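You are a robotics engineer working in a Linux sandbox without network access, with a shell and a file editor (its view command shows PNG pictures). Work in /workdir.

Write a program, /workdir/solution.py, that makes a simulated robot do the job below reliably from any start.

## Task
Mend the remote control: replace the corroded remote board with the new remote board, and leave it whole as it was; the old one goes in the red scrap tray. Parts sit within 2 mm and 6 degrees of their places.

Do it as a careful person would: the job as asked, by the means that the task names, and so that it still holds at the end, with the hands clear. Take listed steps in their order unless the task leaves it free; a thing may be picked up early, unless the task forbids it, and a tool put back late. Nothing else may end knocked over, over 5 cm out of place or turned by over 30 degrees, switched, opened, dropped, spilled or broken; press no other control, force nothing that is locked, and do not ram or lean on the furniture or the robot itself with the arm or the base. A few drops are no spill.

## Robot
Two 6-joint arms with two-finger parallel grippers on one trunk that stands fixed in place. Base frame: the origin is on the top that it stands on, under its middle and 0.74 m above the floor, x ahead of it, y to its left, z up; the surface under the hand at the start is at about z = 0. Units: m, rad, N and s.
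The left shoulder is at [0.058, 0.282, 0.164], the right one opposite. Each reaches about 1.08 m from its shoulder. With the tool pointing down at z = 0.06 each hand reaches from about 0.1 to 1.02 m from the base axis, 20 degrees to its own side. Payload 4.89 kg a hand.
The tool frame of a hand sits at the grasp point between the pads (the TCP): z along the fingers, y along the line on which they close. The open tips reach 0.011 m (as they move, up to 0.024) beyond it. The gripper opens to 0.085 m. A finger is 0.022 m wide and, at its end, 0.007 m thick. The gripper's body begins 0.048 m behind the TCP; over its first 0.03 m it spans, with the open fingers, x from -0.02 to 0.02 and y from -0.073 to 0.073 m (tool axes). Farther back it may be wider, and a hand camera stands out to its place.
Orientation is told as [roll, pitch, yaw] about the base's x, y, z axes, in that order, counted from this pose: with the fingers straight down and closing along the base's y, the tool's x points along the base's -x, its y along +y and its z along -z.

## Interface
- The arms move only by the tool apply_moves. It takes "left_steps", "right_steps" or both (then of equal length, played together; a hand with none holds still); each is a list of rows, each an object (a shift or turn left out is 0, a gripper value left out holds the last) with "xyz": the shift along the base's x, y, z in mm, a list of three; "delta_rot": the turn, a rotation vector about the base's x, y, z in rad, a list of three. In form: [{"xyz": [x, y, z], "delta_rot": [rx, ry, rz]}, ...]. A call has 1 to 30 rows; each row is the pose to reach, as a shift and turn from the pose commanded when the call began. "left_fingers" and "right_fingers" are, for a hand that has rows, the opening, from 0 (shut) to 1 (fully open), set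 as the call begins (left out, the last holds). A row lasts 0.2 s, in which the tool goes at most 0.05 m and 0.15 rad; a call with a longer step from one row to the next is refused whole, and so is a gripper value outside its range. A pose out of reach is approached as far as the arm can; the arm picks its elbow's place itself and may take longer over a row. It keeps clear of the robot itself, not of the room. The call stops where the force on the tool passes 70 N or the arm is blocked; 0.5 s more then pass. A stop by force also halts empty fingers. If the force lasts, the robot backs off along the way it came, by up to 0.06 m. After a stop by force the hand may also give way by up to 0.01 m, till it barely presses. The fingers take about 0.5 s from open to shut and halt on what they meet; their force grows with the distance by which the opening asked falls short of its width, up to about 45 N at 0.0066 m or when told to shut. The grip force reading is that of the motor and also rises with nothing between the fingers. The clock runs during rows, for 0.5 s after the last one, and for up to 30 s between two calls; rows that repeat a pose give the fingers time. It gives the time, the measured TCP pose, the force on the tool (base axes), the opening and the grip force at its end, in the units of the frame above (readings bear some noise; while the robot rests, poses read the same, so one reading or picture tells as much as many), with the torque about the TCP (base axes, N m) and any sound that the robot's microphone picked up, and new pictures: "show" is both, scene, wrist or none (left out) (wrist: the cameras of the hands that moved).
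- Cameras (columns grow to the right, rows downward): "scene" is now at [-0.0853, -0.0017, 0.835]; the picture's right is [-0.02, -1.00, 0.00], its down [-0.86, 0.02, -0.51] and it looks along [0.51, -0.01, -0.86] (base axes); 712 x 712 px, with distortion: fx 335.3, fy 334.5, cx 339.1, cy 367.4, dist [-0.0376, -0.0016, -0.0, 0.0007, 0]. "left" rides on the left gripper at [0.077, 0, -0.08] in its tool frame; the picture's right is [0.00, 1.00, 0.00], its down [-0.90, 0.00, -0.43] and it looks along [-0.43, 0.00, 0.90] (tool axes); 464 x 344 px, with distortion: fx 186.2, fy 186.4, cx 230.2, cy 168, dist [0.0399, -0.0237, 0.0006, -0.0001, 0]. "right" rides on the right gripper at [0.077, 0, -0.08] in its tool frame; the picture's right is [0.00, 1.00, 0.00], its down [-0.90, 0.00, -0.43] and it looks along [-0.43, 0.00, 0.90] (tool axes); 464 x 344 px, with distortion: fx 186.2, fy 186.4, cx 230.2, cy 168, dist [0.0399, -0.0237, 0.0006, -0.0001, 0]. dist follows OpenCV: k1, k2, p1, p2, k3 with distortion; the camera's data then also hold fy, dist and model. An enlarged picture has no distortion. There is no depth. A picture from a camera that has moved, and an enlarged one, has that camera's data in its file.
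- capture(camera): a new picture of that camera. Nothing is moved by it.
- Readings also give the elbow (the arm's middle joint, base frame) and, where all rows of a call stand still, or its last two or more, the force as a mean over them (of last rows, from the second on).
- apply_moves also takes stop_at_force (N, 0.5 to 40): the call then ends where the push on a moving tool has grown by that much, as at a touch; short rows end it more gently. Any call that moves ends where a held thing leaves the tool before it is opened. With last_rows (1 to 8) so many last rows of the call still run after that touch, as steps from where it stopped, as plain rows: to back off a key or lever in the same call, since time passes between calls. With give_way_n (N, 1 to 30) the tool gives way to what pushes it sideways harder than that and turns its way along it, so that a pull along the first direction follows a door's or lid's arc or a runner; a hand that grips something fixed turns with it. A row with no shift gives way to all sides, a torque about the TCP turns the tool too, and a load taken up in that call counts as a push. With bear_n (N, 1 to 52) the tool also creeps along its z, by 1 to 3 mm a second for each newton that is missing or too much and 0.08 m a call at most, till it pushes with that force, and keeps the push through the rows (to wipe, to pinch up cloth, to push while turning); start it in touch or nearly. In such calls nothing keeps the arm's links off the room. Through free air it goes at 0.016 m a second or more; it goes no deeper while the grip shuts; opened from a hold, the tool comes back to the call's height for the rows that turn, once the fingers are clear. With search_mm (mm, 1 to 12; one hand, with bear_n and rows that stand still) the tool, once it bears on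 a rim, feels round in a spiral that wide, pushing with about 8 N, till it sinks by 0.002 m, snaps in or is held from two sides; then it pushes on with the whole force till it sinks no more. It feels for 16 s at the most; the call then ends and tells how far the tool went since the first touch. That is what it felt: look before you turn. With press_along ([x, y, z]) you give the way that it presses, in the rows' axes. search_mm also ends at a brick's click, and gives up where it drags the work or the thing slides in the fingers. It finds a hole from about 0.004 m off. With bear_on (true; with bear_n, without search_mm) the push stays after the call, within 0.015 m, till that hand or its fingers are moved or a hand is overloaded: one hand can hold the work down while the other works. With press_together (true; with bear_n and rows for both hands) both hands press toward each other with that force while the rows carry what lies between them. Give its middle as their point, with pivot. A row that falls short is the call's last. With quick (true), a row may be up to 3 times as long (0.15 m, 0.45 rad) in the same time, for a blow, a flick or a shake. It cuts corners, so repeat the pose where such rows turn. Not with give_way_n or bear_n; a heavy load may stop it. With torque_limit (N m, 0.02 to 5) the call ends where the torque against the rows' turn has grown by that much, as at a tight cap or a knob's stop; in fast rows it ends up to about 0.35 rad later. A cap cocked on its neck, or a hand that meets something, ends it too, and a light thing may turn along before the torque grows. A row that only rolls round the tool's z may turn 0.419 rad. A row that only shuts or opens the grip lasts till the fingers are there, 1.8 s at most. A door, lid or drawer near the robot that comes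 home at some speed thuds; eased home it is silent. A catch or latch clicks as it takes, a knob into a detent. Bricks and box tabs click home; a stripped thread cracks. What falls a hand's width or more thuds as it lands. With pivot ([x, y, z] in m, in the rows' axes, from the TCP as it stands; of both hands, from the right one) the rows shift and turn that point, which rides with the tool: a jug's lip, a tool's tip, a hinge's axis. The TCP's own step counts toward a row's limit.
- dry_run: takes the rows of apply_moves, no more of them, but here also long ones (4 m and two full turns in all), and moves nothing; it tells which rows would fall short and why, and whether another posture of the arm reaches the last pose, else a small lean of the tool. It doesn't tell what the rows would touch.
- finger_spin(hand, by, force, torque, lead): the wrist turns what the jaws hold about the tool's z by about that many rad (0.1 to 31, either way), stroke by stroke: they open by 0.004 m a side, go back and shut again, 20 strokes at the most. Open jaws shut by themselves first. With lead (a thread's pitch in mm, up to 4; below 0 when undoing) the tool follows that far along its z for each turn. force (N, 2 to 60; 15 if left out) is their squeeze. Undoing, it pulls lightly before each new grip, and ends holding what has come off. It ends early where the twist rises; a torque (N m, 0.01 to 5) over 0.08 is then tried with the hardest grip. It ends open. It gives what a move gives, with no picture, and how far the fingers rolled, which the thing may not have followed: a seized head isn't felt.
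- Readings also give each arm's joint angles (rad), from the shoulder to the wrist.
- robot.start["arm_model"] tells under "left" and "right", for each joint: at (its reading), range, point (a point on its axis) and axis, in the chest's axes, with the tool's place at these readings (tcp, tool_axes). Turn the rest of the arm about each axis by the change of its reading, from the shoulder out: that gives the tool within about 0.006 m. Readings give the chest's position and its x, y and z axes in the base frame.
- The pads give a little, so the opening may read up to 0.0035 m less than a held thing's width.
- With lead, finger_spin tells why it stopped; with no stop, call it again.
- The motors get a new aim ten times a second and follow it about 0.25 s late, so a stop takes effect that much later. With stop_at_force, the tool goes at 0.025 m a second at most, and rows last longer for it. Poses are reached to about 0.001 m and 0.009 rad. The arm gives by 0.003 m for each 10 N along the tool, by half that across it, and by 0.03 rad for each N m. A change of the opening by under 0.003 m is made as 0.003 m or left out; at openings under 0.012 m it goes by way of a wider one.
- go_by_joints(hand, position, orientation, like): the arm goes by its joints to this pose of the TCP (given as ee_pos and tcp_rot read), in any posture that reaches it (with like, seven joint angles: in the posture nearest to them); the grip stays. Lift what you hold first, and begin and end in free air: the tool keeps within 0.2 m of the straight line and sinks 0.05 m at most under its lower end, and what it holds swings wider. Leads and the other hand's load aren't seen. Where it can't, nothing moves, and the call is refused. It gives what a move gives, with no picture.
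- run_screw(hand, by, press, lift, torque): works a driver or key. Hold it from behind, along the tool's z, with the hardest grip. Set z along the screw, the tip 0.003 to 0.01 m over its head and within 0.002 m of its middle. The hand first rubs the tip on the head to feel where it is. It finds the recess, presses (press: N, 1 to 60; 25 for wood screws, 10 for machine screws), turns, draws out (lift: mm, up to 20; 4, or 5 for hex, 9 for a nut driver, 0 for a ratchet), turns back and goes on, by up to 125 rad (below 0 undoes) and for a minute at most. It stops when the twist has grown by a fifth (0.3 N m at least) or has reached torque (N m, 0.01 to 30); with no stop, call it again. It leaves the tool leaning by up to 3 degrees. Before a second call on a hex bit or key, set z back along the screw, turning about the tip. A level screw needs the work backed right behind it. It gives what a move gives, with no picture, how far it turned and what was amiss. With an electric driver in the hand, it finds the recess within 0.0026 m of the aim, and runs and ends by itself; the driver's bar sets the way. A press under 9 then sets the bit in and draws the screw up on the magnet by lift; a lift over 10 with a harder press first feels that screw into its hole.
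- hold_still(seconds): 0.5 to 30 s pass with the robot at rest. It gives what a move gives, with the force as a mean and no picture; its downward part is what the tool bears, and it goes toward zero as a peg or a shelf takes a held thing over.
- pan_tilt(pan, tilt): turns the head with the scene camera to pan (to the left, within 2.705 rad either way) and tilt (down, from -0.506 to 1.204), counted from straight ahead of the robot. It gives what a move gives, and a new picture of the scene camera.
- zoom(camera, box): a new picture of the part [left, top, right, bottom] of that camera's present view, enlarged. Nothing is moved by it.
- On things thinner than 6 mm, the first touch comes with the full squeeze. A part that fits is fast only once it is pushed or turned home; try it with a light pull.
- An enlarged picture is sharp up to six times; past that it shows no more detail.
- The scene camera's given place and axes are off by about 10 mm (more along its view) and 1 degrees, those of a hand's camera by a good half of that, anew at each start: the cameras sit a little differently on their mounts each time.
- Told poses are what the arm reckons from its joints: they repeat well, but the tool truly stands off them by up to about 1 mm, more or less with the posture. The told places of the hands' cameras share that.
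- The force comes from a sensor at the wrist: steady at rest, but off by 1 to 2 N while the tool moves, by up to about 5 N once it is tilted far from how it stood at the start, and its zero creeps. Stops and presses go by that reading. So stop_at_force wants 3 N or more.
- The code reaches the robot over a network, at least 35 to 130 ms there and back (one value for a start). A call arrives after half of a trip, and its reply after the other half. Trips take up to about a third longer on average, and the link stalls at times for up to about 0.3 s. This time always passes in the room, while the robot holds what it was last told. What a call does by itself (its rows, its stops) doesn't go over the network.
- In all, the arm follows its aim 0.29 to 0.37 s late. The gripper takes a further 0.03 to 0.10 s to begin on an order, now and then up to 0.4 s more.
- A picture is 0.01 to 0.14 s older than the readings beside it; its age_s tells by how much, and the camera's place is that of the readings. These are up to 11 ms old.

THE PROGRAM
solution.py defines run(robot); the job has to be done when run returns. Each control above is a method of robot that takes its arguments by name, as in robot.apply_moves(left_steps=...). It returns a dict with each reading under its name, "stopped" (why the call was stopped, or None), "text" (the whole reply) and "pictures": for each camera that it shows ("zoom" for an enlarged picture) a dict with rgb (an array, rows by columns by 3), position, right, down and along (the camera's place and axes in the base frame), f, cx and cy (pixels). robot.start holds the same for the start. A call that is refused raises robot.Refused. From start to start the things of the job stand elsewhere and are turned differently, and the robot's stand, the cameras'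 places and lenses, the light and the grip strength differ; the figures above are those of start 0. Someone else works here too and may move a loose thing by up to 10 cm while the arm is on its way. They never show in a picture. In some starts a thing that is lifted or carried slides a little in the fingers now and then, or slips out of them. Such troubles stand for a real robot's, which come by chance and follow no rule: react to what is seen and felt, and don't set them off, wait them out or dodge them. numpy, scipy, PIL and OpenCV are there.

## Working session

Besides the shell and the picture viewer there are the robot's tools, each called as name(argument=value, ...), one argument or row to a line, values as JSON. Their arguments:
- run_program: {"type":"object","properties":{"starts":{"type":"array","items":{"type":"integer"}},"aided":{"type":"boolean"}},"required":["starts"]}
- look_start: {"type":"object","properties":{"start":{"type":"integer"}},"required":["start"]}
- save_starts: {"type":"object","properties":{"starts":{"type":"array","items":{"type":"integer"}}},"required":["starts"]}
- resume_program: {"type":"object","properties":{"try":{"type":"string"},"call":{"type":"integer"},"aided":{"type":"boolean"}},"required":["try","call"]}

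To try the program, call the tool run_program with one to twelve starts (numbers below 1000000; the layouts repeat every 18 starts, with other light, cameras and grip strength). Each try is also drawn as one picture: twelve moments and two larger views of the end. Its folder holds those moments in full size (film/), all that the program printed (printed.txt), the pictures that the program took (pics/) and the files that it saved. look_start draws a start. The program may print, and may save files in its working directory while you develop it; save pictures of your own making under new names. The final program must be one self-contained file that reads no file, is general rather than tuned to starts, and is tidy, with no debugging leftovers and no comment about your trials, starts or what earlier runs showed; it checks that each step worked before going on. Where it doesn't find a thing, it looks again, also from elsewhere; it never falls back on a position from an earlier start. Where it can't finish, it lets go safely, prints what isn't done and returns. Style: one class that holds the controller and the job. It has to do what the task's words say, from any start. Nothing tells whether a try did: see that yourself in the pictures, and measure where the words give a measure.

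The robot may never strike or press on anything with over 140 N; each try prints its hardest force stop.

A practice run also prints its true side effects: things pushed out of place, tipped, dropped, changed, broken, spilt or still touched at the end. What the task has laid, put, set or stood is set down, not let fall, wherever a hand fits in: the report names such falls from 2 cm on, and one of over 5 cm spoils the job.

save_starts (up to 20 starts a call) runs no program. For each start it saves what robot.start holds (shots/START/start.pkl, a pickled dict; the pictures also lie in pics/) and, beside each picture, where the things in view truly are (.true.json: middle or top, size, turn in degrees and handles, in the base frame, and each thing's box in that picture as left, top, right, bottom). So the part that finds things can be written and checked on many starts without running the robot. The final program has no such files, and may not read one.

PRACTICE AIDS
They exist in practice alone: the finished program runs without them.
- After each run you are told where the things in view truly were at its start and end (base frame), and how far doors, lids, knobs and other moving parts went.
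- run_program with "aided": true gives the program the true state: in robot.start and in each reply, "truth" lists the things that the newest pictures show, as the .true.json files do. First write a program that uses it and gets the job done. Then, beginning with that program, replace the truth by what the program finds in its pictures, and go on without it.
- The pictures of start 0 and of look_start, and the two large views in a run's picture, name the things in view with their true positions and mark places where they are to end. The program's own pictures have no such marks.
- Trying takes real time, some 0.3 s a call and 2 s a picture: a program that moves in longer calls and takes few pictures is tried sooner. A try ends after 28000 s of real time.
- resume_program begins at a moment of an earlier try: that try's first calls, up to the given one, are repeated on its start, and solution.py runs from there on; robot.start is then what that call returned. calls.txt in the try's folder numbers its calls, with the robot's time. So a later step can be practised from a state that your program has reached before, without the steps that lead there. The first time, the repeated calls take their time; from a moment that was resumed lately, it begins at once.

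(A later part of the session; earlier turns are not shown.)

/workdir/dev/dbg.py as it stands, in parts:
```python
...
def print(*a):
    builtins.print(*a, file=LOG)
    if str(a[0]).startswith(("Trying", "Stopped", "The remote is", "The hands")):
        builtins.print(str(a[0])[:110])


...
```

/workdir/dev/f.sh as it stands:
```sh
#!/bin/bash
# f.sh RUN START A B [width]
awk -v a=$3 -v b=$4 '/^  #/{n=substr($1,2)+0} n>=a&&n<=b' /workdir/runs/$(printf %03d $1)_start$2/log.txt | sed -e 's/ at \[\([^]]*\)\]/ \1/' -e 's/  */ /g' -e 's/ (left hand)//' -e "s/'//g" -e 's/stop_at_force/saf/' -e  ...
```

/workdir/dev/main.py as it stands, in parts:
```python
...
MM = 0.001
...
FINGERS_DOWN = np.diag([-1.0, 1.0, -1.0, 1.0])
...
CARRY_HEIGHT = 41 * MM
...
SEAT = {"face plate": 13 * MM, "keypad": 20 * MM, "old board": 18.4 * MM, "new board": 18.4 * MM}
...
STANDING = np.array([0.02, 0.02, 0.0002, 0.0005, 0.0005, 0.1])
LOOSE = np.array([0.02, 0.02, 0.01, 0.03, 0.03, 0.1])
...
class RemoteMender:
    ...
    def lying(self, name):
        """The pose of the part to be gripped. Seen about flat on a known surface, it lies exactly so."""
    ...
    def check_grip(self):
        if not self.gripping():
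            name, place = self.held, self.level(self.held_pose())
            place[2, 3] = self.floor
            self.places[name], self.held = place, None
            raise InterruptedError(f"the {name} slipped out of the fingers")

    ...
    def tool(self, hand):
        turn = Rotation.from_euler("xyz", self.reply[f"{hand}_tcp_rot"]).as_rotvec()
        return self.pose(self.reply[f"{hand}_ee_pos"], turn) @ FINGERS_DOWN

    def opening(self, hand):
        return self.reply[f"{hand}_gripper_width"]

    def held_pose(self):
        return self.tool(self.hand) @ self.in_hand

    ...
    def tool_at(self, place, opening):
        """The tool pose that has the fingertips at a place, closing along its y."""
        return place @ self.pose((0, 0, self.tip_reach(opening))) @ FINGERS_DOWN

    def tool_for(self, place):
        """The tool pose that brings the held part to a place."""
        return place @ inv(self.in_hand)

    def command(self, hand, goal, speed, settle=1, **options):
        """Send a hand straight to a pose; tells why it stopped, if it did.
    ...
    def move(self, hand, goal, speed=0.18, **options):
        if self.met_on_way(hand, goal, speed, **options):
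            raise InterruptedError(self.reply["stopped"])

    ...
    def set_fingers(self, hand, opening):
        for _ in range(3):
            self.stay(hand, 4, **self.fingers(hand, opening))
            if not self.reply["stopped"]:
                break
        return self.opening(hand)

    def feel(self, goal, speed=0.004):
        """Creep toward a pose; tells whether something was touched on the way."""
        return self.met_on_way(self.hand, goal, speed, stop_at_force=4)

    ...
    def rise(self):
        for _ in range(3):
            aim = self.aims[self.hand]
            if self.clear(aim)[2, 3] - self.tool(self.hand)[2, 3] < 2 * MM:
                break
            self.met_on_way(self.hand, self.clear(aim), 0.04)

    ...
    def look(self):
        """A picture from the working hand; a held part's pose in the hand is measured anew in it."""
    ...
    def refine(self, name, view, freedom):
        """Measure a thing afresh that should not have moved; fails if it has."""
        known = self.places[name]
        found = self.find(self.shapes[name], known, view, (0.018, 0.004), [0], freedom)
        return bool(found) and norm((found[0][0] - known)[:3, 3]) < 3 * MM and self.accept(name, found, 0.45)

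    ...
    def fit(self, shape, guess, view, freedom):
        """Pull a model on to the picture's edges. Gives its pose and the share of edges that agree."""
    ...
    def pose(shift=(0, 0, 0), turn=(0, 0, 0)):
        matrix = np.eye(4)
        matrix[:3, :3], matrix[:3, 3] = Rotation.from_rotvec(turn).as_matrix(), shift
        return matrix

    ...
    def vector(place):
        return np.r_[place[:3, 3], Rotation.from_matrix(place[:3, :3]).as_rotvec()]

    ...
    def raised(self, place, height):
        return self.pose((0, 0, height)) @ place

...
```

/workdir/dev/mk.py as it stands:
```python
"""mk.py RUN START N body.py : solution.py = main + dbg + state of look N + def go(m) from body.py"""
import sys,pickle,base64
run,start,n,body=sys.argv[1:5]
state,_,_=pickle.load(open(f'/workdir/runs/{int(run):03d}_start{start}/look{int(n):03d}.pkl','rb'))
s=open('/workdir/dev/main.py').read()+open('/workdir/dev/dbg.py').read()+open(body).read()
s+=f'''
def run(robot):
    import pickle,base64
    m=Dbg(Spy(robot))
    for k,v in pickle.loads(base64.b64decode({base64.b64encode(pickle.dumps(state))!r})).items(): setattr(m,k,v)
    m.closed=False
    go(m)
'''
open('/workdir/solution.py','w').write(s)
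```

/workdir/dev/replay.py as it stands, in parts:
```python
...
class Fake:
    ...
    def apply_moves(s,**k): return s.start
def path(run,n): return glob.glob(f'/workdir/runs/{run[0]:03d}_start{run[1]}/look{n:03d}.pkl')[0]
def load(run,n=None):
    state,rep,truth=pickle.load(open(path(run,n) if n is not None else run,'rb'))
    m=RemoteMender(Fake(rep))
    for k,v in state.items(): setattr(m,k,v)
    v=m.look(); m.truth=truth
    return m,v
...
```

```bash
cd /workdir; python3 - <<'E'
import pickle,cv2,numpy as np
ims=[]
for n in (79,85,88,106,109,144):
    s,rep,t=pickle.load(open(f'runs/038_start28/look{n:03d}.pkl','rb'))
    im=rep['pictures']['left']['rgb'][:,:,::-1].copy(); cv2.putText(im,str(n),(5,20),0,0.7,(0,255,255),2); ims.append(im)
cv2.imwrite('pics/s.png',np.vstack([np.hstack(ims[:3]),np.hstack(ims[3:])]))
E
```

```text
(no output)
```

View /workdir/pics/s.png

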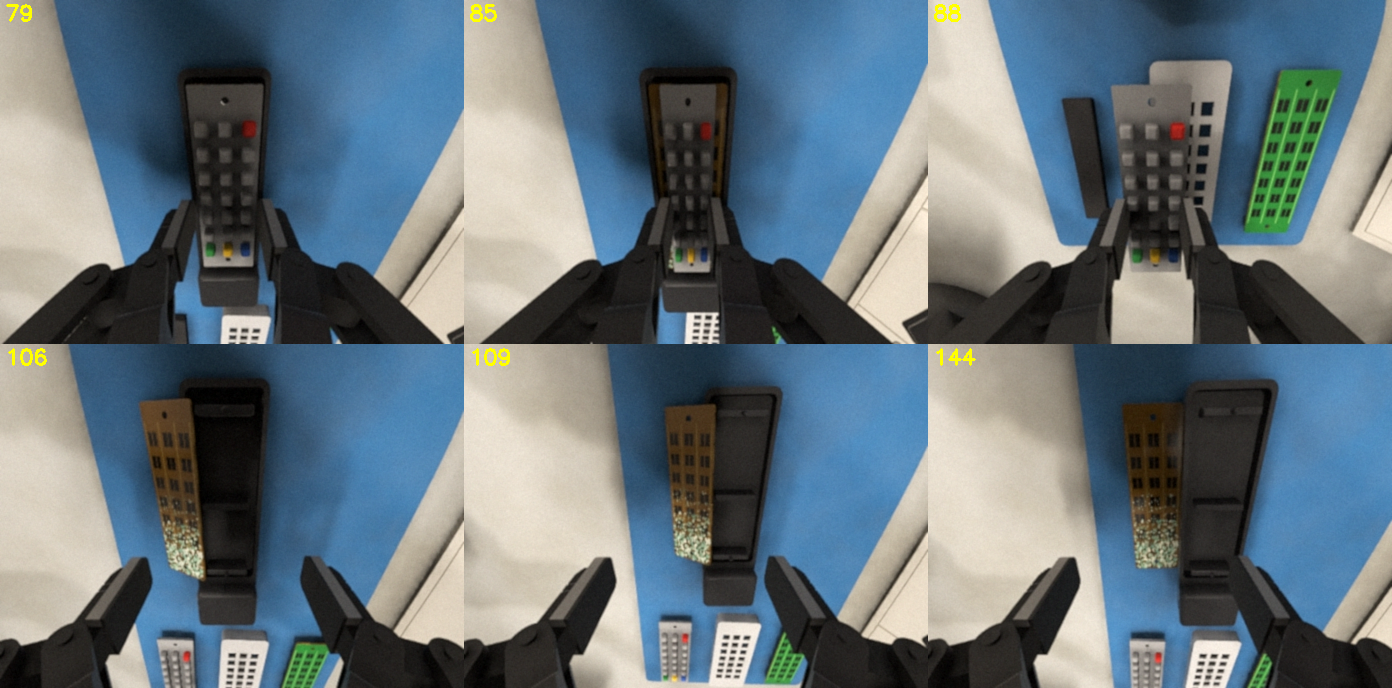

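```bash
cd /workdir; python3 - <<'E'
import pickle,cv2,numpy as np
ims=[]
for r,n in (('038_start28',79),('038_start28',85),('038_start29',85),('038_start23',85)):
    import glob
    ns=sorted(int(f[-7:-4]) for f in glob.glob(f'runs/{r}/look*.pkl'))
    if r!='038_start28':
        for n in ns:
            s,rep,t=pickle.load(open(f'runs/{r}/look{n:03d}.pkl','rb'))
            if s['held']=='keypad': break
    s,rep,t=pickle.load(open(f'runs/{r}/look{n:03d}.pkl','rb'))
    im=rep['pictures']['left']['rgb'][50:330,160:300,::-1].copy(); im=cv2.resize(im,None,fx=2.5,fy=2.5,interpolation=cv2.INTER_CUBIC); cv2.putText(im,r[-2:]+' '+str(n),(5,20),0,0.7,(0,255,255),2); ims.append(im)
cv2.imwrite('pics/s.png',np.hstack(ims))
E
cat runs/038_start28/printed.txt | head -5; ls runs/038_start28/film
```

```text
Trying again to put the old board in the scrap tray: the old board had to be drawn clear first.
Trying again to put the old board in the scrap tray: the old board had to be drawn clear first.
Trying again to put the old board in the scrap tray: the old board had to be drawn clear first.
Trying again to put the old board in the scrap tray: the old board had to be drawn clear first.
Trying again to put the old board in the scrap tray: the old board had to be drawn clear first.
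00_0s.png
01_34s.png
02_57s.png
03_92s.png
04_116s.png
05_164s.png
06_205s.png
07_295s.png
08_368s.png
09_514s.png
10_614s.png
11_697s.png
```

View /workdir/pics/s.png

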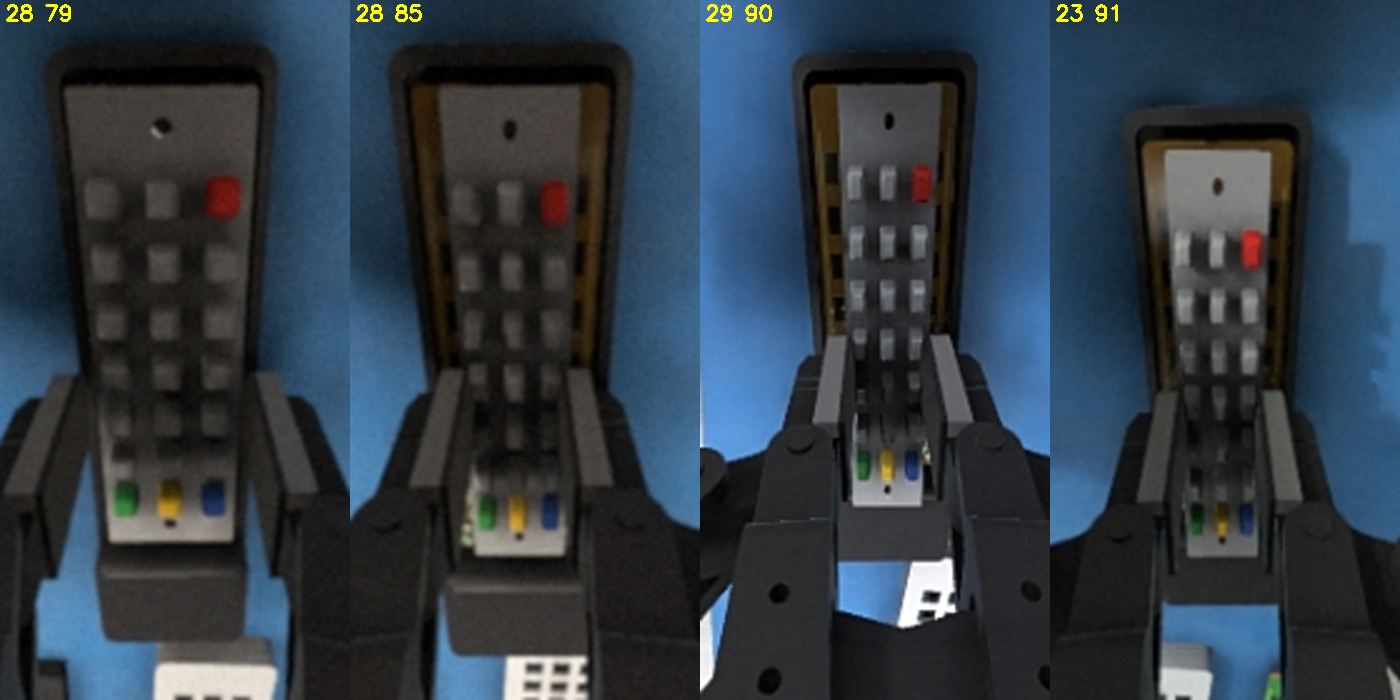

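```bash
cd /workdir; dev/f.sh 38 24 77 90 170; echo; dev/f.sh 38 26 84 100 170; echo;  dev/f.sh 38 27 168 180 170
```

```text
 #77 142s l n3 [0.3345 0.0094 0.053] [-0.003 0.002 -1.791] F[-0.6 -0.5 0.7] w0.0387 g0.0 {saf: 7} 
 #78 144s l n4 [0.3347 0.0096 0.0538] [-0.002 0.002 -1.791] F[-0.9 -0.8 2.6] w0.0251 g2.9 {left_fingers: 0.281} 
 #79 146s l n3 [0.3355 0.0097 0.0589] [-0.003 0.002 -1.791] F[-0.6 -0.7 -0.6] w0.0248 g2.6 
 #80 148s l n4 [0.3351 0.0099 0.059] [0.005 0.003 -1.793] F[-1.5 0.0 0.1] w0.0201 g11.7 {left_fingers: 0.199} 
 #81 149s l n3 [0.3353 0.0095 0.0714] [0.005 0.004 -1.79] F[-0.3 0.0 -0.2] w0.0201 g11.1 
 #82 150s l n1 [0.3352 0.0095 0.0713] [0.005 0.004 -1.79] F[-0.4 -0.2 -0.3] w0.0201 g11.5 {show: wrist} 
 HOLD [ 7.5 0.7 29.4 0.8 3. -0.4] keypad 337.7 16.8 41.9 yaw -102.5 tilt 0.5
 #83 152s l n2 [0.3353 0.0097 0.0754] [0.005 0.004 -1.79] F[-0.8 -0.4 -0.7] w0.0201 g11.3 
 #84 155s l n30 [0.3149 -0.0771 0.0766] [0.0 0.003 -1.707] F[-0.6 0.0 0.5] w0.0155 g0.1 [row 12: the held thing left the tool
 #85 156s l n1 [0.3148 -0.0772 0.0764] [0.0 0.002 -1.707] F[-0.4 0.0 0.2] w0.0155 g0.1 
Trying again to take the keypad out: the keypad slipped out of the fingers.
 #86 157s l n2 [0.3149 -0.0773 0.0802] [0.0 0.002 -1.707] F[-0.7 -0.2 -0.1] w0.0155 g0.2 
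 #87 159s l n2 [0.3137 -0.0896 0.0803] [0.0 0.002 -1.707] F[-0.5 -0.2 0.2] w0.0853 g0.1 {left_fingers: 1.0} 
 #88 160s l n4 [0.314 -0.0895 0.0701] [0.0 0.002 -1.707] F[-0.6 -0.3 0.7] w0.0853 g0.1 {saf: 7} 
 #89 162s l n1 [0.314 -0.0895 0.0701] [0.0 0.002 -1.707] F[-0.7 -0.4 0.9] w0.0853 g0.0 {show: wrist} 
 ACCEPT [0.19 0.18 0.16 0.19] keypad 322.1 -45.9 33.4 yaw -99.4 tilt 3.6
 #90 163s l n3 [0.3137 -0.0894 0.0797] [0.0 0.002 -1.707] F[-0.3 -0.7 0.5] w0.0853 g0.0 

 #84 144s l n2 [0.2616 0.0019 0.0518] [-0.004 0.002 -1.565] F[-0.3 -1.1 -0.2] w0.0393 g0.2 
 #85 145s l n2 [0.2606 0.0023 0.0519] [-0.002 0.002 -1.565] F[0.6 -1.1 -0.5] w0.0393 g0.1 
 #86 146s l n2 [0.2606 0.0012 0.0526] [-0.002 0.002 -1.565] F[0.1 -0.6 -0.8] w0.0393 g0.0 
 #87 148s l n4 [0.2608 0.0013 0.0534] [-0.002 0.002 -1.565] F[0.2 -0.9 1.0] w0.0256 g2.8 {left_fingers: 0.281} 
 #88 150s l n3 [0.2609 0.001 0.0591] [-0.002 0.002 -1.565] F[0.6 -0.2 -0.4] w0.0252 g2.4 
 #89 152s l n4 [0.261 0.001 0.0591] [-0.002 0.002 -1.567] F[1.0 -0.4 -0.4] w0.0204 g8.0 {left_fingers: 0.199} 
 #90 153s l n3 [0.2605 0.0015 0.071] [-0.002 0.002 -1.567] F[0.6 0.1 0.0] w0.0204 g8.1 
 #91 154s l n1 [0.2605 0.0015 0.0709] [-0.002 0.002 -1.567] F[0.5 0.0 0.0] w0.0204 g7.9 {show: wrist} 
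 HOLD [ 7.9 -0.4 29.9 -5.7 18.8 -1.8] keypad 260. 9.4 41. yaw -89.7 tilt 1.2
 #92 155s l n2 [0.2604 0.0012 0.076] [-0.002 0.002 -1.567] F[0.2 -0.3 -0.8] w0.0204 g8.3 
 #93 162s l n30 [0.3649 -0.2084 0.0784] [-0.005 -0.012 -1.646] F[-1.1 0.3 0.0] w0.0204 g8.6 
 #94 163s l n3 [0.3717 -0.2226 0.0775] [-0.006 -0.019 -1.655] F[-0.7 -0.3 -0.6] w0.0204 g8.3 
 #95 164s l n1 [0.3718 -0.2226 0.0776] [-0.006 -0.019 -1.655] F[-0.9 -0.3 -0.6] w0.0204 g8.0 {show: wrist} 
 HOLD [ 7.5 -0.4 32. 0.2 -12.8 7.5] keypad 371.8 -215.7 45.5 yaw -95.2 tilt 1.9
 ACCEPT [1.0 0.14 0.13] rest 1 320.9 -202.7 6.7 yaw -93.7 tilt 0.0
 #96 167s l n8 [0.321 -0.2108 0.0774] [0.002 0.012 -1.627] F[0.7 -0.6 -0.7] w0.0204 g8.7 
 #97 168s l n3 [0.3211 -0.2109 0.0707] [0.002 0.012 -1.627] F[0.4 -0.8 0.5] w0.0204 g8.0 {saf: 7} 
 #98 169s l n1 [0.3212 -0.2109 0.0709] [0.002 0.012 -1.627] F[0.1 -0.6 0.3] w0.0204 g8.0 {show: wrist} 
 HOLD [ 7.7 -0.6 31.4 1.1 -1.6 -2.2] keypad 321.1 -202.8 39.6 yaw -93.1 tilt 0.6
 #99 172s l n8 [0.3212 -0.2111 0.0524] [0.002 0.003 -1.635] F[-0.1 0.1 -0.1] w0.0204 g8.1 {saf: 7} 
 #100 173s l n2 [0.3214 -0.2102 0.0524] [0.002 0.003 -1.635] F[0.1 -0.2 0.2] w0.0204 g8.5 

 #168 285s l n5 [0.3481 -0.2195 0.0465] [0.003 -0.002 -1.564] F[0.1 0.0 0.1] w0.04 g0.0 {saf: 7} 
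 #169 286s l n1 [0.3481 -0.2195 0.0467] [0.003 -0.002 -1.565] F[-0.2 -0.1 -0.1] w0.04 g0.0 {show: wrist} 
 ACCEPT [0.93 0.29 0.19] keypad 347.8 -212.6 15.9 yaw -89.7 tilt 0.2
 #170 287s l n3 [0.348 -0.2195 0.041] [0.003 -0.002 -1.565] F[-0.2 0.3 0.5] w0.04 g0.1 {saf: 7} 
 #171 289s l n4 [0.3481 -0.2197 0.0421] [0.002 -0.002 -1.564] F[0.0 0.4 2.7] w0.02 g10.3 {left_fingers: 0.199} 
 #172 291s l n5 [0.3479 -0.2194 0.071] [0.003 -0.002 -1.565] F[0.1 0.1 -0.7] w0.02 g9.9 
 #173 292s l n1 [0.3479 -0.2195 0.0709] [0.003 -0.002 -1.565] F[0.0 0.0 -0.8] w0.02 g10.2 {show: wrist} 
 HOLD [ 7.2 -0.4 26.4 -74.7 -13.7 -3.3] keypad 347.6 -212.4 44.4 yaw -89.5 tilt 4.5
 #174 293s l n2 [0.3478 -0.2195 0.0741] [0.003 -0.002 -1.565] F[0.3 0.2 -1.0] w0.02 g9.8 
 #175 297s l n15 [0.301 0.0382 0.0747] [-0.078 0.018 -2.026] F[0.0 -0.4 0.2] w0.0167 g0.0 [row 15: the held thing left the tool
 #176 298s l n1 [0.301 0.0382 0.0746] [-0.078 0.018 -2.026] F[0.0 -0.6 0.0] w0.0167 g0.0 
Trying again to fit the keypad: the keypad slipped out of the fingers.
 #177 299s l n2 [0.3008 0.0382 0.0796] [-0.078 0.018 -2.026] F[0.1 0.0 -0.5] w0.0167 g0.0 
 #178 300s l n2 [0.3038 0.0484 0.08] [0.0 0.0 -2.025] F[-0.2 -0.2 -0.7] w0.0851 g0.1 {left_fingers: 1.0} 
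 #179 302s l n4 [0.3039 0.0487 0.07] [-0.002 0.0 -2.025] F[-0.1 0.0 0.1] w0.0851 g0.0 {saf: 7} 
 #180 303s l n1 [0.3039 0.0487 0.07] [-0.002 0.0 -2.025] F[-0.1 -0.2 0.0] w0.0851 g0.0 {show: wrist} 
 ACCEPT [1.0 0.29 0.26] body 312.4 66.4 7.4 yaw -115.9 tilt 0.0
```

```bash
cd /workdir; cat > dev/g7.py <<'E'

def eased(m, goal, speed):
    hand='left'
    start = m.aims[hand]
    shift = goal[:3, 3] - start[:3, 3]
    turn = Rotation.from_matrix(goal[:3, :3] @ start[:3, :3].T).as_rotvec()
    count = int(max(norm(shift), 0.3 * norm(turn)) / (0.2 * speed)*1.5) + 2
    t=np.arange(1,count+1)/count
    done=np.r_[t*t*(3-2*t),1]
    m.reply=m.robot.apply_moves(left_steps=[{"xyz": (shift * part / MM).tolist(), "delta_rot": (turn * part).tolist()} for part in done])
    m.aims[hand]=goal
    m.check_grip()

def go(m):
    m.look()
    goal = m.tool_for(m.places["body"] @ m.pose((0.023, 0, CARRY_HEIGHT)))
    m.rise()
    g = m.aims['left']
    try:
        for k in range(2):
            eased(m, goal, 0.1); m.look()
            eased(m, g, 0.1); m.look()
        for k in range(2):
            m.move('left', goal, 0.1); m.look()
            m.move('left', g, 0.1); m.look()
        print("RES held", m.held, m.opening('left'))
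    except InterruptedError as e:
        print("RES lost", e)
E
python3 dev/mk.py 38 27 173 dev/g7.py
```

```text
(no output)
```

resume_program(
  try="038_start27",
  call=173,
  aided=true,
)

```text
start 27: the program ran to its end; ended at 300 s after 4 calls; force stops 0; side effects: none; picture: runs/039_start27/film.png
truly, at the start (base frame, m): remote body middle [0.305, 0.049, 0.02], turned -116.0 degrees; new remote board middle [0.423, -0.212, 0.016], turned -90.0 degrees; rubber keypad middle [0.314, 0.067, 0.032], turned -116.0 degrees; face plate middle [0.314, 0.067, 0.026], turned -116.0 degrees; red scrap tray top [0.356, 0.208, 0.011], turned 90.0 degrees; remote control leaflet middle [0.619, 0.057, 0.133], turned -89.0 degrees; job board middle [0.347, -0.002, 0.008], turned -90.0 degrees; blue t-shirt middle [0.504, 0.651, 0.046], its own corners (two of the hem, then the upper outer ends) [[0.461, 0.553, 0.002], [0.48, 0.585, 0.001], [0.544, 0.555, 0.03], [0.529, 0.555, 0.004]], the middle of its top edge [0.525, 0.71, 0.079], 13% lying open
truly, at the end (base frame, m): remote body middle [0.304, 0.049, 0.02], turned -116.0 degrees; new remote board middle [0.312, 0.067, 0.026], turned -116.0 degrees; rubber keypad middle [0.305, 0.045, 0.036], turned -117.0 degrees; face plate middle [0.273, -0.213, 0.013], turned -90.0 degrees; corroded remote board middle [0.356, 0.208, 0.012], turned 0.0 degrees; job board middle [0.347, -0.002, 0.008], turned -90.0 degrees; scrap tray middle [0.356, 0.208, 0.016], turned -90.0 degrees; remote control leaflet middle [0.619, 0.057, 0.133], turned -89.0 degrees
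```

```bash
cd /workdir; dev/f.sh 39 27 0 100 170
```

```text
 #1 292s l n1 [0.3477 -0.2195 0.071] [0.003 -0.002 -1.566] F[0.2 0.4 -0.7] w0.02 g9.7 {show: wrist} 
 HOLD [ 7.2 -0.2 27.1 1.3 -12.3 -0.9] keypad 347.5 -212.4 43.9 yaw -89.7 tilt 0.8 | ERR xy [-0.5 -0.4] z -0.1 yaw 0.3 (tilt 1)
 #2 294s l n2 [0.348 -0.2194 0.0729] [0.003 -0.002 -1.566] F[0.0 -0.1 -0.8] w0.02 g9.5 
 #3 299s l n22 [0.2994 0.0388 0.0751] [0.004 0.016 -2.021] F[0.2 -0.3 -0.3] w0.0167 g0.1 [row 22: the held thing left the tool
 #4 300s l n1 [0.2994 0.0388 0.0751] [0.004 0.016 -2.021] F[0.1 -0.1 -0.5] w0.0167 g0.1 
RES lost the keypad slipped out of the fingers
```

```bash
cd /workdir; cat > dev/g7.py <<'E'

def go(m):
    name='keypad'
    m.gripping=lambda: m.reply['left_grip_force']>0.8
    for ask in (27,25,22):
        m.refine(name,m.look(),LOOSE)
        place=m.lying(name)
        grip=m.tool_at(place@m.pose((7.25*MM,0,2.5*MM)),31.4*MM)
        m.command('left',grip,0.015)
        m.in_hand=inv(m.tool('left'))@place
        m.set_fingers('left',ask*MM)
        m.held=name
        m.rise(); g=m.aims['left']; out=[]
        try:
            for k in range(4):
                m.look(); out.append(np.round(m.vector(m.in_hand@FINGERS_DOWN)[[0,2,4]]*1000,1).tolist()+[m.reply['left_grip_force']])
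                m.move('left',m.pose((0.05,0.2,0))@g@m.pose(turn=(0,0,0.5)),0.1)
                m.move('left',g,0.1)
        except InterruptedError as e:
            print("RES lost",out); return
        print("RES",ask,m.opening('left'),out)
        m.look()
        m.command('left',m.tool_for(m.raised(place,5*MM)),0.03)
        m.feel(m.tool_for(m.raised(place,-2*MM)),0.01)
        m.places[name]=m.held_pose(); m.held=None
        m.set_fingers('left',39.4*MM)
        m.command('left',m.raised(grip,0.012),0.03)
E
python3 dev/mk.py 38 29 $(python3 - <<'E'
import glob,pickle
ns=sorted(int(f[-7:-4]) for f in glob.glob('/workdir/runs/038_start29/look*.pkl'))
prev=None;c=0
for n in ns:
    s,_,_=pickle.load(open(f'/workdir/runs/038_start29/look{n:03d}.pkl','rb'))
    if s['held']=='keypad' and n>150: print(prev); break
    prev=n
E
) dev/g7.py; dev/f.sh 38 29 160 185 120 | grep -A1 show
```

```text
 #163 266s l n1 [0.2928 -0.0298 0.0605] [0.044 0.007 -1.434] F[0.0 -0.1 0.0] w0.0379 g20.1 {show: wrist} 
 HOLD [ -0. 0. 18.1 45.6 -10. 4. ] new board 293.6 -29.6 42.4 yaw -82.4 tilt 0.2
--
 #171 278s l n1 [0.2962 -0.0491 0.0695] [0.003 -0.005 -1.435] F[-0.2 -0.3 0.1] w0.0848 g0.0 {show: wrist} 
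 ACCEPT [1.0 0.3 0.3] new board 294. -29.5 24.4 yaw -82.5 tilt 0.6
--
 #175 283s l n1 [0.296 -0.0492 0.0694] [0.003 -0.005 -1.435] F[0.0 -0.3 0.2] w0.0848 g0.0 {show: wrist} 
 ACCEPT [1.0 0.6 0.28] body 293.6 -29.4 7. yaw -82.4 tilt 0.0
--
 #179 289s l n1 [0.2727 -0.2449 0.0689] [-0.001 -0.003 -1.564] F[-0.2 -0.2 0.2] w0.0848 g0.2 {show: wrist} 
 ACCEPT [0.95 0.21 0.18] keypad 272.5 -225.1 14.8 yaw -89.7 tilt 0.1
--
 #184 297s l n1 [0.2729 -0.2327 0.0461] [-0.001 -0.003 -1.564] F[0.1 -0.1 0.2] w0.0389 g0.1 {show: wrist} 
 ACCEPT [0.78 0.2 0.19] keypad 272.6 -224.7 15.4 yaw -89.7 tilt 0.4
```

resume_program(
  try="038_start29",
  call=184,
  aided=true,
)

```text
start 29: the program ran to its end; ended at 412 s after 55 calls; force stops 0; side effects: none; picture: runs/040_start29/film.png
truly, at the start (base frame, m): remote body middle [0.296, -0.051, 0.02], turned -83.0 degrees; new remote board middle [0.422, -0.211, 0.016], turned -90.0 degrees; rubber keypad middle [0.294, -0.031, 0.032], turned -83.0 degrees; face plate middle [0.294, -0.031, 0.026], turned -83.0 degrees; red scrap tray top [0.356, 0.208, 0.011], turned 90.0 degrees; remote control leaflet middle [0.61, -0.07, 0.133], turned -88.0 degrees; scrap tray middle [0.356, 0.208, 0.016], turned -90.0 degrees; job board middle [0.347, -0.002, 0.008], turned -90.0 degrees
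truly, at the end (base frame, m): remote body middle [0.296, -0.05, 0.02], turned -82.0 degrees; new remote board middle [0.294, -0.031, 0.026], turned -83.0 degrees; rubber keypad middle [0.276, -0.22, 0.02], turned -91.0 degrees; face plate middle [0.348, -0.226, 0.013], turned -90.0 degrees; corroded remote board middle [0.356, 0.208, 0.012], turned 0.0 degrees; red scrap tray top [0.356, 0.208, 0.011], turned 90.0 degrees; job board middle [0.347, -0.002, 0.008], turned -90.0 degrees; remote control leaflet middle [0.61, -0.07, 0.133], turned -88.0 degrees; scrap tray middle [0.356, 0.208, 0.016], turned -90.0 degrees
```

```bash
cd /workdir; grep RES runs/040_start29/log.txt;  grep -E "HOLD" runs/040_start29/log.txt | cut -c1-190
```

```text
RES 27 0.0271 [[7.6, 30.6, -14.7, 2.6], [7.5, 30.0, -0.3, 1.4], [7.4, 30.6, -12.4, 1.0], [7.6, 30.5, -14.1, 1.7]]
RES 25 0.024 [[7.0, 27.0, -15.2, 2.7], [6.8, 26.9, -17.5, 3.2], [6.9, 26.8, -17.4, 3.4], [6.9, 26.9, -18.0, 3.2]]
RES lost [[7.0, 28.1, -24.5, 3.7], [6.8, 28.0, -28.4, 4.0], [7.0, 30.1, -19.4, 4.1]]
 HOLD [  7.6  -0.3  30.6  -5.1 -14.7  -1. ] keypad at [ 272.1 -225.2   39.8] yaw -89.6 tilt 1.1 | ERR xy [0.1 0.8] z -0.2 yaw 0.4 (tilt 0, age 0)
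 HOLD [ 7.5 -0.7 30.  -3.7 -0.3 -0.6] keypad at [ 272.3 -224.8   40.8] yaw -89.9 tilt 0.4 | ERR xy [-0.7  1.2] z 0.8 yaw 0.1 (tilt 0, age 0)
 HOLD [  7.4  -0.9  30.6  -3.2 -12.4  -0.4] keypad at [ 272.  -225.    39.7] yaw -89.8 tilt 0.9 | ERR xy [0. 1.] z -0.3 yaw 0.2 (tilt 0, age 0)
 HOLD [  7.6  -0.2  30.5  -3.8 -14.1  -1.2] keypad at [ 272.5 -224.9   40.8] yaw -89.7 tilt 0.8 | ERR xy [-0.5  1.1] z -0.2 yaw 0.3 (tilt 0, age 0)
 HOLD [  7.4  -0.8  30.7  -4.4 -14.6   0.7] keypad at [ 271.8 -224.9   40.3] yaw -89.7 tilt 1.0 | ERR xy [-0.2  1.1] z 0.3 yaw 0.3 (tilt 0, age 0)
 HOLD [  7.   -0.5  27.   -2.3 -15.2   2.1] keypad at [ 272.2 -224.2   43.3] yaw -89.8 tilt 1.0 | ERR xy [0.2 0.8] z -0.7 yaw 0.2 (tilt 0, age 0)
 HOLD [  6.8  -0.5  26.9  -2.  -17.5   1.8] keypad at [ 271.9 -224.2   43.4] yaw -89.8 tilt 1.1 | ERR xy [-0.1  0.8] z -0.6 yaw 0.2 (tilt 0, age 0)
 HOLD [  6.9  -0.3  26.8  -1.6 -17.4   1. ] keypad at [ 272.1 -224.6   43.8] yaw -90.0 tilt 1.1 | ERR xy [0.1 0.4] z -0.2 yaw 0.0 (tilt 0, age 0)
 HOLD [  6.9  -0.3  26.9  -1.8 -18.    0.8] keypad at [ 272.6 -225.2   43.6] yaw -89.8 tilt 1.2 | ERR xy [-0.4  0.8] z -0.4 yaw 0.2 (tilt 0, age 0)
 HOLD [  6.8  -0.3  27.   -2.8 -18.7   1.6] keypad at [ 272.8 -225.    43.8] yaw -90.0 tilt 1.0 | ERR xy [-0.2  1. ] z -0.2 yaw 0.0 (tilt 0, age 0)
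 HOLD [  7.   -0.4  28.1  -2.6 -24.5   0.6] keypad at [ 272.8 -224.5   43. ] yaw -89.4 tilt 1.4 | ERR xy [-0.2  0.5] z -1.0 yaw -0.4 (tilt 0, age 0)
 HOLD [  6.8  -0.5  28.   -4.9 -28.4  -0.3] keypad at [ 272.3 -224.7   42.5] yaw -89.3 tilt 1.6 | ERR xy [-0.7  0.3] z -0.5 yaw -0.3 (tilt 0, age 0)
 HOLD [  7.   -0.7  30.1  -6.1 -19.4  -1.9] keypad at [ 272.6 -223.9   40.7] yaw -89.4 tilt 1.1 | ERR xy [-0.4  1.1] z 6.7 yaw -0.4 (tilt 4, age 0)
```

```bash
cd /workdir; for f in runs/03[38]_start*/log.txt; do echo -n "$(echo $f | cut -c6-16) "; grep -A4 "left_fingers': 0.281" $f | head -6| sed -e 's/.*F\[[^,]*, [^,]*, \([^]]*\)\] w0.0\([0-9]*\) g\([0-9.]*\).*/F\1 w\2 g\3 |/' -e 's/ HOLD \[\([^]]*\)\].*/\1/' | tr '\n' ' '; grep -A6 "left_fingers': 0.281" $f | grep HOLD | head -1 | cut -c1-30;  done
```

```text
033_start12 F2.9 w248 g2.9 | F-0.3 w248 g2.3 | F-0.6 w2 g9.3 | F-1.0 w2 g9.2 | F-1.1 w2 g9.4 |  HOLD [ 6.7 -0.4 30.3  3.2 -8.
033_start17 F0.9 w249 g3.0 | F-1.1 w249 g2.9 | F-0.9 w188 g11.9 | F-0.3 w188 g12.3 | F-0.2 w188 g12.7 | --  HOLD [  7.3   0.5  29.5  -0.7
033_start18 F2.8 w246 g3.7 | F0.0 w246 g2.9 | F-0.3 w195 g10.4 | F-1.0 w191 g10.4 | F-0.9 w191 g10.7 | --  HOLD [ 6.8  0.3 29.8  1.  -6.
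033_start19 F4.4 w235 g3.9 | F-0.3 w235 g3.5 | F-0.2 w191 g12.2 | F-0.4 w191 g11.8 | F-0.2 w191 g12.0 |  HOLD [  7.1  -0.7  31.    4.3
033_start20 F2.8 w249 g3.0 | F-0.4 w249 g3.1 | F-0.1 w188 g12.7 | F-0.2 w188 g12.7 | F-0.3 w188 g12.6 | --  HOLD [ 7.2  0.1 30.1 -0.7 -3.
033_start21 F2.7 w228 g6.2 | F-0.8 w228 g4.3 | F-1.0 w192 g12.2 | F-0.8 w192 g12.3 | F-0.8 w192 g12.7 |  HOLD [ 7.7 -0.5 30.2  0.8 -8.
033_start5/ F3.1 w251 g2.9 | F-0.2 w251 g2.5 | F-0.5 w201 g9.3 | F-0.1 w201 g9.5 | F-0.4 w201 g9.4 |  HOLD [  6.7  -0.1  30.9   1.9
033_start8/ F2.7 w244 g3.5 | F-0.5 w244 g2.7 | F-0.7 w192 g11.5 | F-0.2 w192 g10.9 | F-0.2 w192 g11.1 |  HOLD [ 8.3 -0.1 30.2  0.9 -7.
038_start22 038_start23 F3.1 w232 g5.4 | F-0.5 w228 g4.8 | F-0.4 w192 g10.8 | F-0.8 w192 g11.5 | F-0.5 w192 g11.6 |  HOLD [  6.7  -0.2  28.7 -19.6
038_start24 F2.6 w251 g2.9 | F-0.6 w248 g2.6 | F0.1 w201 g11.7 | F-0.2 w201 g11.1 | F-0.3 w201 g11.5 |  HOLD [ 7.5  0.7 29.4  0.8  3.
038_start25 F2.5 w248 g2.9 | F-0.8 w248 g3.0 | F-0.6 w192 g11.9 | F-0.8 w192 g11.4 | F-0.7 w192 g11.7 |  HOLD [ 7.5  0.2 28.8 -7.1 -8.
038_start26 F1.0 w256 g2.8 | F-0.4 w252 g2.4 | F-0.4 w204 g8.0 | F0.0 w204 g8.1 | F0.0 w204 g7.9 |  HOLD [ 7.9 -0.4 29.9 -5.7 18.
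038_start27 F2.6 w248 g3.2 | F-0.6 w248 g3.4 | F-0.8 w2 g10.2 | F-0.7 w2 g10.0 | F-0.7 w2 g9.3 | --  HOLD [  7.2  -0.4  28.5  -1. 
038_start28 F0.6 w232 g4.6 | F-0.8 w232 g3.6 | F-1.1 w216 g25.0 | F-0.7 w216 g25.3 | F-0.6 w223 g25.0 |  HOLD [  7.4  -0.4  27.4  -4.3
038_start29 F3.0 w244 g2.9 | F-0.5 w244 g3.3 | F-0.1 w192 g11.3 | F-0.6 w192 g11.6 | F-0.5 w192 g11.5 |  HOLD [  7.3  -0.3  28.7  -2.1
038_start30 F2.6 w249 g3.1 | F-0.2 w249 g2.8 | F-0.2 w195 g9.8 | F-0.5 w195 g10.2 | F-0.5 w195 g10.0 |  HOLD [ 7.2 -0.  27.9 11.8 -4.
038_start31 F1.7 w248 g3.2 | F-0.5 w245 g3.5 | F-0.6 w195 g10.9 | F-0.5 w195 g11.2 | F-0.7 w195 g10.9 |  HOLD [ 7.1  0.1 29.7  4.1 -6.
038_start32 F2.8 w248 g2.7 | F-0.2 w248 g3.2 | F-0.2 w192 g12.4 | F-0.2 w192 g12.3 | F-0.2 w192 g12.0 |  HOLD [  6.8  -0.2  28.7  -4. 
038_start33 F1.8 w249 g2.7 | F-0.4 w249 g2.7 | F-0.2 w195 g10.7 | F-0.6 w195 g11.3 | F-0.7 w195 g11.3 |  HOLD [  7.4  -0.2  29.1   5.3
```

```bash
cd /workdir; dev/f.sh 40 29 0 8 150; dev/f.sh 40 29 19 28 150; dev/f.sh 40 29 40 56 150
```

```text
 #1 298s l n1 [0.2731 -0.2328 0.0459] [-0.002 -0.004 -1.564] F[0.3 0.1 0.0] w0.0389 g0.1 {show: wrist} 
 ACCEPT [0.78 0.2 0.19] keypad 272.8 -224.9 15.2 yaw -89.7 tilt 0.4 | ERR xy [-0.2 1.1] z 0.2 yaw 0.3 (tilt 0)
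 #2 299s l n3 [0.273 -0.232 0.0407] [-0.002 -0.004 -1.564] F[-0.3 -0.3 0.1] w0.0389 g0.0 
 #3 301s l n4 [0.2729 -0.232 0.0411] [-0.002 -0.004 -1.564] F[-0.5 0.1 1.6] w0.0281 g1.7 {left_fingers: 0.317} 
 #4 303s l n5 [0.2725 -0.2327 0.0706] [-0.002 -0.004 -1.564] F[-0.4 0.0 -0.3] w0.0276 g1.7 
 #5 304s l n1 [0.2725 -0.2327 0.0705] [-0.002 -0.004 -1.564] F[-0.3 -0.1 -0.5] w0.0276 g2.6 {show: wrist} 
 HOLD [ 7.6 -0.3 30.6 -5.1 -14.7 -1. ] keypad 272.1 -225.2 39.8 yaw -89.6 tilt 1.1 | ERR xy [0.1 0.8] z -0.2 yaw 0.4 (tilt 0)
 #6 307s l n12 [0.3225 -0.0325 0.0707] [0.0 0.002 -2.061] F[-0.1 -0.7 0.0] w0.0276 g1.5 
 #7 310s l n12 [0.273 -0.2323 0.071] [0.003 0.002 -1.569] F[0.1 -0.1 -0.5] w0.0276 g1.7 
 #8 311s l n1 [0.273 -0.2323 0.0708] [0.003 0.002 -1.569] F[0.1 0.0 -0.4] w0.0271 g1.4 {show: wrist} 
 HOLD [ 7.5 -0.7 30. -3.7 -0.3 -0.6] keypad 272.3 -224.8 40.8 yaw -89.9 tilt 0.4 | ERR xy [-0.7 1.2] z 0.8 yaw 0.1 (tilt 0)
 #19 338s l n5 [0.2737 -0.2324 0.0462] [-0.004 0.016 -1.566] F[0.1 -0.2 0.7] w0.0276 g1.0 {saf: 4} [row 5: F
 #20 340s l n4 [0.2736 -0.2324 0.0462] [-0.004 0.016 -1.566] F[0.0 -0.3 0.2] w0.0391 g0.0 {left_fingers: 0.462} 
 #21 341s l n3 [0.2728 -0.2323 0.0527] [-0.002 -0.002 -1.566] F[-0.2 -0.1 -0.1] w0.0391 g0.0 
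 #22 342s l n1 [0.2727 -0.2322 0.0525] [-0.004 -0.002 -1.566] F[-0.1 -0.1 -0.1] w0.0391 g0.1 {show: wrist} 
 ACCEPT [0.79 0.21 0.21] keypad 272.8 -224.6 15.4 yaw -89.7 tilt 0.3 | ERR xy [-0.2 1.4] z 0.4 yaw 0.3 (tilt 0)
 #23 344s l n6 [0.2727 -0.2314 0.0406] [-0.004 -0.002 -1.566] F[-0.1 -0.5 0.4] w0.0391 g0.1 
 #24 346s l n4 [0.2731 -0.2315 0.0415] [-0.002 -0.002 -1.566] F[-0.3 0.3 3.0] w0.024 g3.7 {left_fingers: 0.293} 
 #25 348s l n5 [0.2729 -0.2311 0.0704] [-0.002 -0.002 -1.566] F[-0.2 -0.5 -0.6] w0.024 g3.0 
 #26 348s l n1 [0.2728 -0.2311 0.0703] [-0.002 -0.002 -1.566] F[-0.1 -0.4 -0.5] w0.024 g2.7 {show: wrist} 
 HOLD [ 7. -0.5 27. -2.3 -15.2 2.1] keypad 272.2 -224.2 43.3 yaw -89.8 tilt 1.0 | ERR xy [0.2 0.8] z -0.7 yaw 0.2 (tilt 0)
 #27 352s l n12 [0.3223 -0.0316 0.0705] [0.0 -0.004 -2.063] F[-0.3 -0.4 -0.4] w0.024 g3.1 
 #28 355s l n12 [0.2724 -0.231 0.0703] [0.002 -0.002 -1.566] F[0.0 -0.1 -0.4] w0.024 g3.6 
 #40 384s l n5 [0.2734 -0.2319 0.0414] [0.0 0.019 -1.56] F[-0.1 -0.1 0.9] w0.024 g3.4 {saf: 4} [row 5: F
 #41 385s l n4 [0.2734 -0.2319 0.0413] [0.0 0.019 -1.56] F[0.0 -0.1 0.5] w0.0389 g0.0 {left_fingers: 0.462} 
 #42 387s l n3 [0.2734 -0.2318 0.0526] [0.0 0.0 -1.56] F[-0.1 -0.2 -0.1] w0.0389 g0.0 
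 #43 388s l n1 [0.2733 -0.2317 0.0524] [0.0 0.0 -1.56] F[-0.1 -0.4 -0.1] w0.0389 g0.0 {show: wrist} 
 ACCEPT [0.78 0.2 0.18] keypad 273. -224.6 15.2 yaw -89.3 tilt 0.3 | ERR xy [0. 0.4] z 0.2 yaw -0.3 (tilt 0)
 #44 390s l n6 [0.2735 -0.2317 0.0407] [0.0 0.0 -1.56] F[-0.4 -0.4 0.3] w0.0389 g0.0 
 #45 391s l n4 [0.2735 -0.2316 0.0422] [0.0 0.0 -1.56] F[-0.6 0.2 3.5] w0.0232 g4.4 {left_fingers: 0.258} 
 #46 393s l n5 [0.2731 -0.2313 0.0687] [0.0 0.0 -1.56] F[-0.4 -0.1 -0.5] w0.0232 g3.9 
 #47 394s l n2 [0.2732 -0.2315 0.0711] [0.0 0.0 -1.56] F[-0.4 -0.1 -0.6] w0.0232 g4.4 
 #48 395s l n1 [0.2732 -0.2315 0.0711] [0.0 0.0 -1.56] F[-0.4 -0.2 -0.7] w0.0232 g3.7 {show: wrist} 
 HOLD [ 7. -0.4 28.1 -2.6 -24.5 0.6] keypad 272.8 -224.5 43. yaw -89.4 tilt 1.4 | ERR xy [-0.2 0.5] z -1.0 yaw -0.4 (tilt 0)
 #49 399s l n12 [0.323 -0.0319 0.0715] [0.002 -0.003 -2.054] F[-0.3 -0.2 0.0] w0.0232 g3.9 
 #50 402s l n12 [0.2727 -0.2318 0.0704] [0.005 0.002 -1.559] F[-0.3 0.1 -0.1] w0.0232 g3.9 
 #51 403s l n1 [0.2728 -0.2316 0.0705] [0.004 0.002 -1.559] F[-0.3 0.0 -0.3] w0.0232 g4.0 {show: wrist} 
 HOLD [ 6.8 -0.5 28. -4.9 -28.4 -0.3] keypad 272.3 -224.7 42.5 yaw -89.3 tilt 1.6 | ERR xy [-0.7 0.3] z -0.5 yaw -0.3 (tilt 0)
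 #52 406s l n12 [0.323 -0.0317 0.0711] [-0.002 0.002 -2.056] F[-0.1 -0.4 -0.1] w0.0232 g4.0 
 #53 409s l n12 [0.2732 -0.231 0.0707] [0.002 0.003 -1.562] F[-0.3 0.0 -0.5] w0.0232 g4.4 
 #54 410s l n1 [0.2733 -0.2309 0.0708] [0.002 0.001 -1.562] F[-0.3 -0.1 -0.4] w0.0232 g4.1 {show: wrist} 
 HOLD [ 7. -0.7 30.1 -6.1 -19.4 -1.9] keypad 272.6 -223.9 40.7 yaw -89.4 tilt 1.1 | ERR xy [-0.4 1.1] z 6.7 yaw -0.4 (tilt 4)
 #55 412s l n12 [0.2852 -0.1853 0.0705] [0.002 -0.004 -1.677] F[0.2 -0.1 -0.2] w0.0221 g0.1 [row 3: the held thing left the tool
RES lost [[7.0 28.1 -24.5 3.7] [6.8 28.0 -28.4 4.0] [7.0 30.1 -19.4 4.1]]
```

```bash
cd /workdir; cat dev/replay.py; cat > /tmp/t.py <<'E'
import sys; sys.path.insert(0,'/workdir/dev')
from replay import *
import glob,pickle
for d in sorted(glob.glob('runs/03[138]_start*')):
    ns=sorted(int(f[-7:-4]) for f in glob.glob(d+'/look*.pkl'))
    for n in ns:
        s,_,_=pickle.load(open(f'{d}/look{n:03d}.pkl','rb'))
        if s['held']=='keypad': break
    else: continue
    r,st=d[5:].split('_start')
    m,*_=load((int(r),int(st)),n)
    v=m.look()
    a=m.fit(m.shapes['body'],m.places['body'],v,STANDING)[1]
    p,b=m.fit(m.shapes['body'],m.held_pose()@m.pose((0,0,-SEAT['keypad'])),v,STANDING)
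    print(d,n,round(a,2),round(b,2))
E
python3 /tmp/t.py
```

```text
import sys,pickle,glob,copy; sys.path.insert(0,'/workdir/dev')
from main import *
np.set_printoptions(suppress=True, linewidth=200)
TN = {"remote": "remote body", "body": "remote body", "face plate": "face plate", "keypad": "rubber keypad",
      "old board": "corroded remote board", "new board": "new remote board", "scrap tray": "scrap tray", "job board": "job board"}
class Fake:
    def __init__(s,rep): s.start=rep
    def apply_moves(s,**k): return s.start
def path(run,n): return glob.glob(f'/workdir/runs/{run[0]:03d}_start{run[1]}/look{n:03d}.pkl')[0]
def load(run,n=None):
    state,rep,truth=pickle.load(open(path(run,n) if n is not None else run,'rb'))
    m=RemoteMender(Fake(rep))
    for k,v in state.items(): setattr(m,k,v)
    v=m.look(); m.truth=truth
    return m,v
def err(m,name,place):
    t=m.truth.get(TN.get(name,''))
    if not t: return np.round(place[:3,3]*1000,1)
    c=m.apply(place,(BODY_MIDDLE if name in('remote','body') else 0,0,0))
    return np.round(np.r_[(c[:2]-t['centre'][:2])*1000,(c[2]-t['foot_top_z'][0])*1000,(np.degrees(np.arctan2(place[1,0],place[0,0]))-t['yaw']+45)%90-45],1)
def overlay(m,v,items,S=2,gamma=0.7,crop=None):
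    im=cv2.resize(np.clip(255*(v.image/255)**gamma,0,255).astype(np.uint8),None,fx=S,fy=S,interpolation=cv2.INTER_CUBIC)
    for name,place in items:
        sh=m.shapes[m.kind(name)]
        f=m.match(sh,place,v,2); px=m.project(v,m.apply(place,m.silhouette(sh,place,v)))
        for p,se,cl in zip(px,f.seen,f.close):
            cv2.circle(im,tuple(np.round((p+0.5)*S-0.5).astype(int)),1,(0,255,0) if cl else (255,0,0) if se else (255,255,0),-1)
    if crop: im=im[crop[1]*S:crop[3]*S,crop[0]*S:crop[2]*S]
    return im
def save(ims,cols=3,out='/workdir/pics/s.png'):
    h=max(i.shape[0] for i in ims); w=max(i.shape[1] for i in ims)
    W=np.zeros((h*((len(ims)+cols-1)//cols),w*min(cols,len(ims)),3),np.uint8)
    for k,i in enumerate(ims): W[k//cols*h:k//cols*h+i.shape[0],k%cols*w:k%cols*w+i.shape[1]]=i
    cv2.imwrite(out,W[...,::-1])
runs/031_start1 88 1.0 0.59
runs/031_start10 90 0.98 0.53
runs/031_start11 90 0.98 0.5
runs/031_start12 85 0.74 0.97
runs/031_start15 98 1.0 0.41
runs/031_start2 97 1.0 0.61
runs/033_start12 96 0.92 0.54
runs/033_start17 196 0.91 0.61
runs/033_start18 85 0.89 0.6
runs/033_start19 86 1.0 0.59
runs/033_start20 80 1.0 0.52
runs/033_start21 94 1.0 0.57
runs/033_start5 90 0.94 0.51
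runs/033_start8 82 0.92 0.24
runs/038_start23 91 1.0 0.55
runs/038_start24 82 1.0 0.55
runs/038_start25 88 1.0 0.53
runs/038_start26 91 0.86 0.2
runs/038_start27 76 1.0 0.52
runs/038_start28 85 0.74 0.92
runs/038_start29 90 1.0 0.59
runs/038_start30 87 1.0 0.47
runs/038_start31 83 1.0 0.5
runs/038_start32 91 0.94 0.53
runs/038_start33 87 0.98 0.55
```

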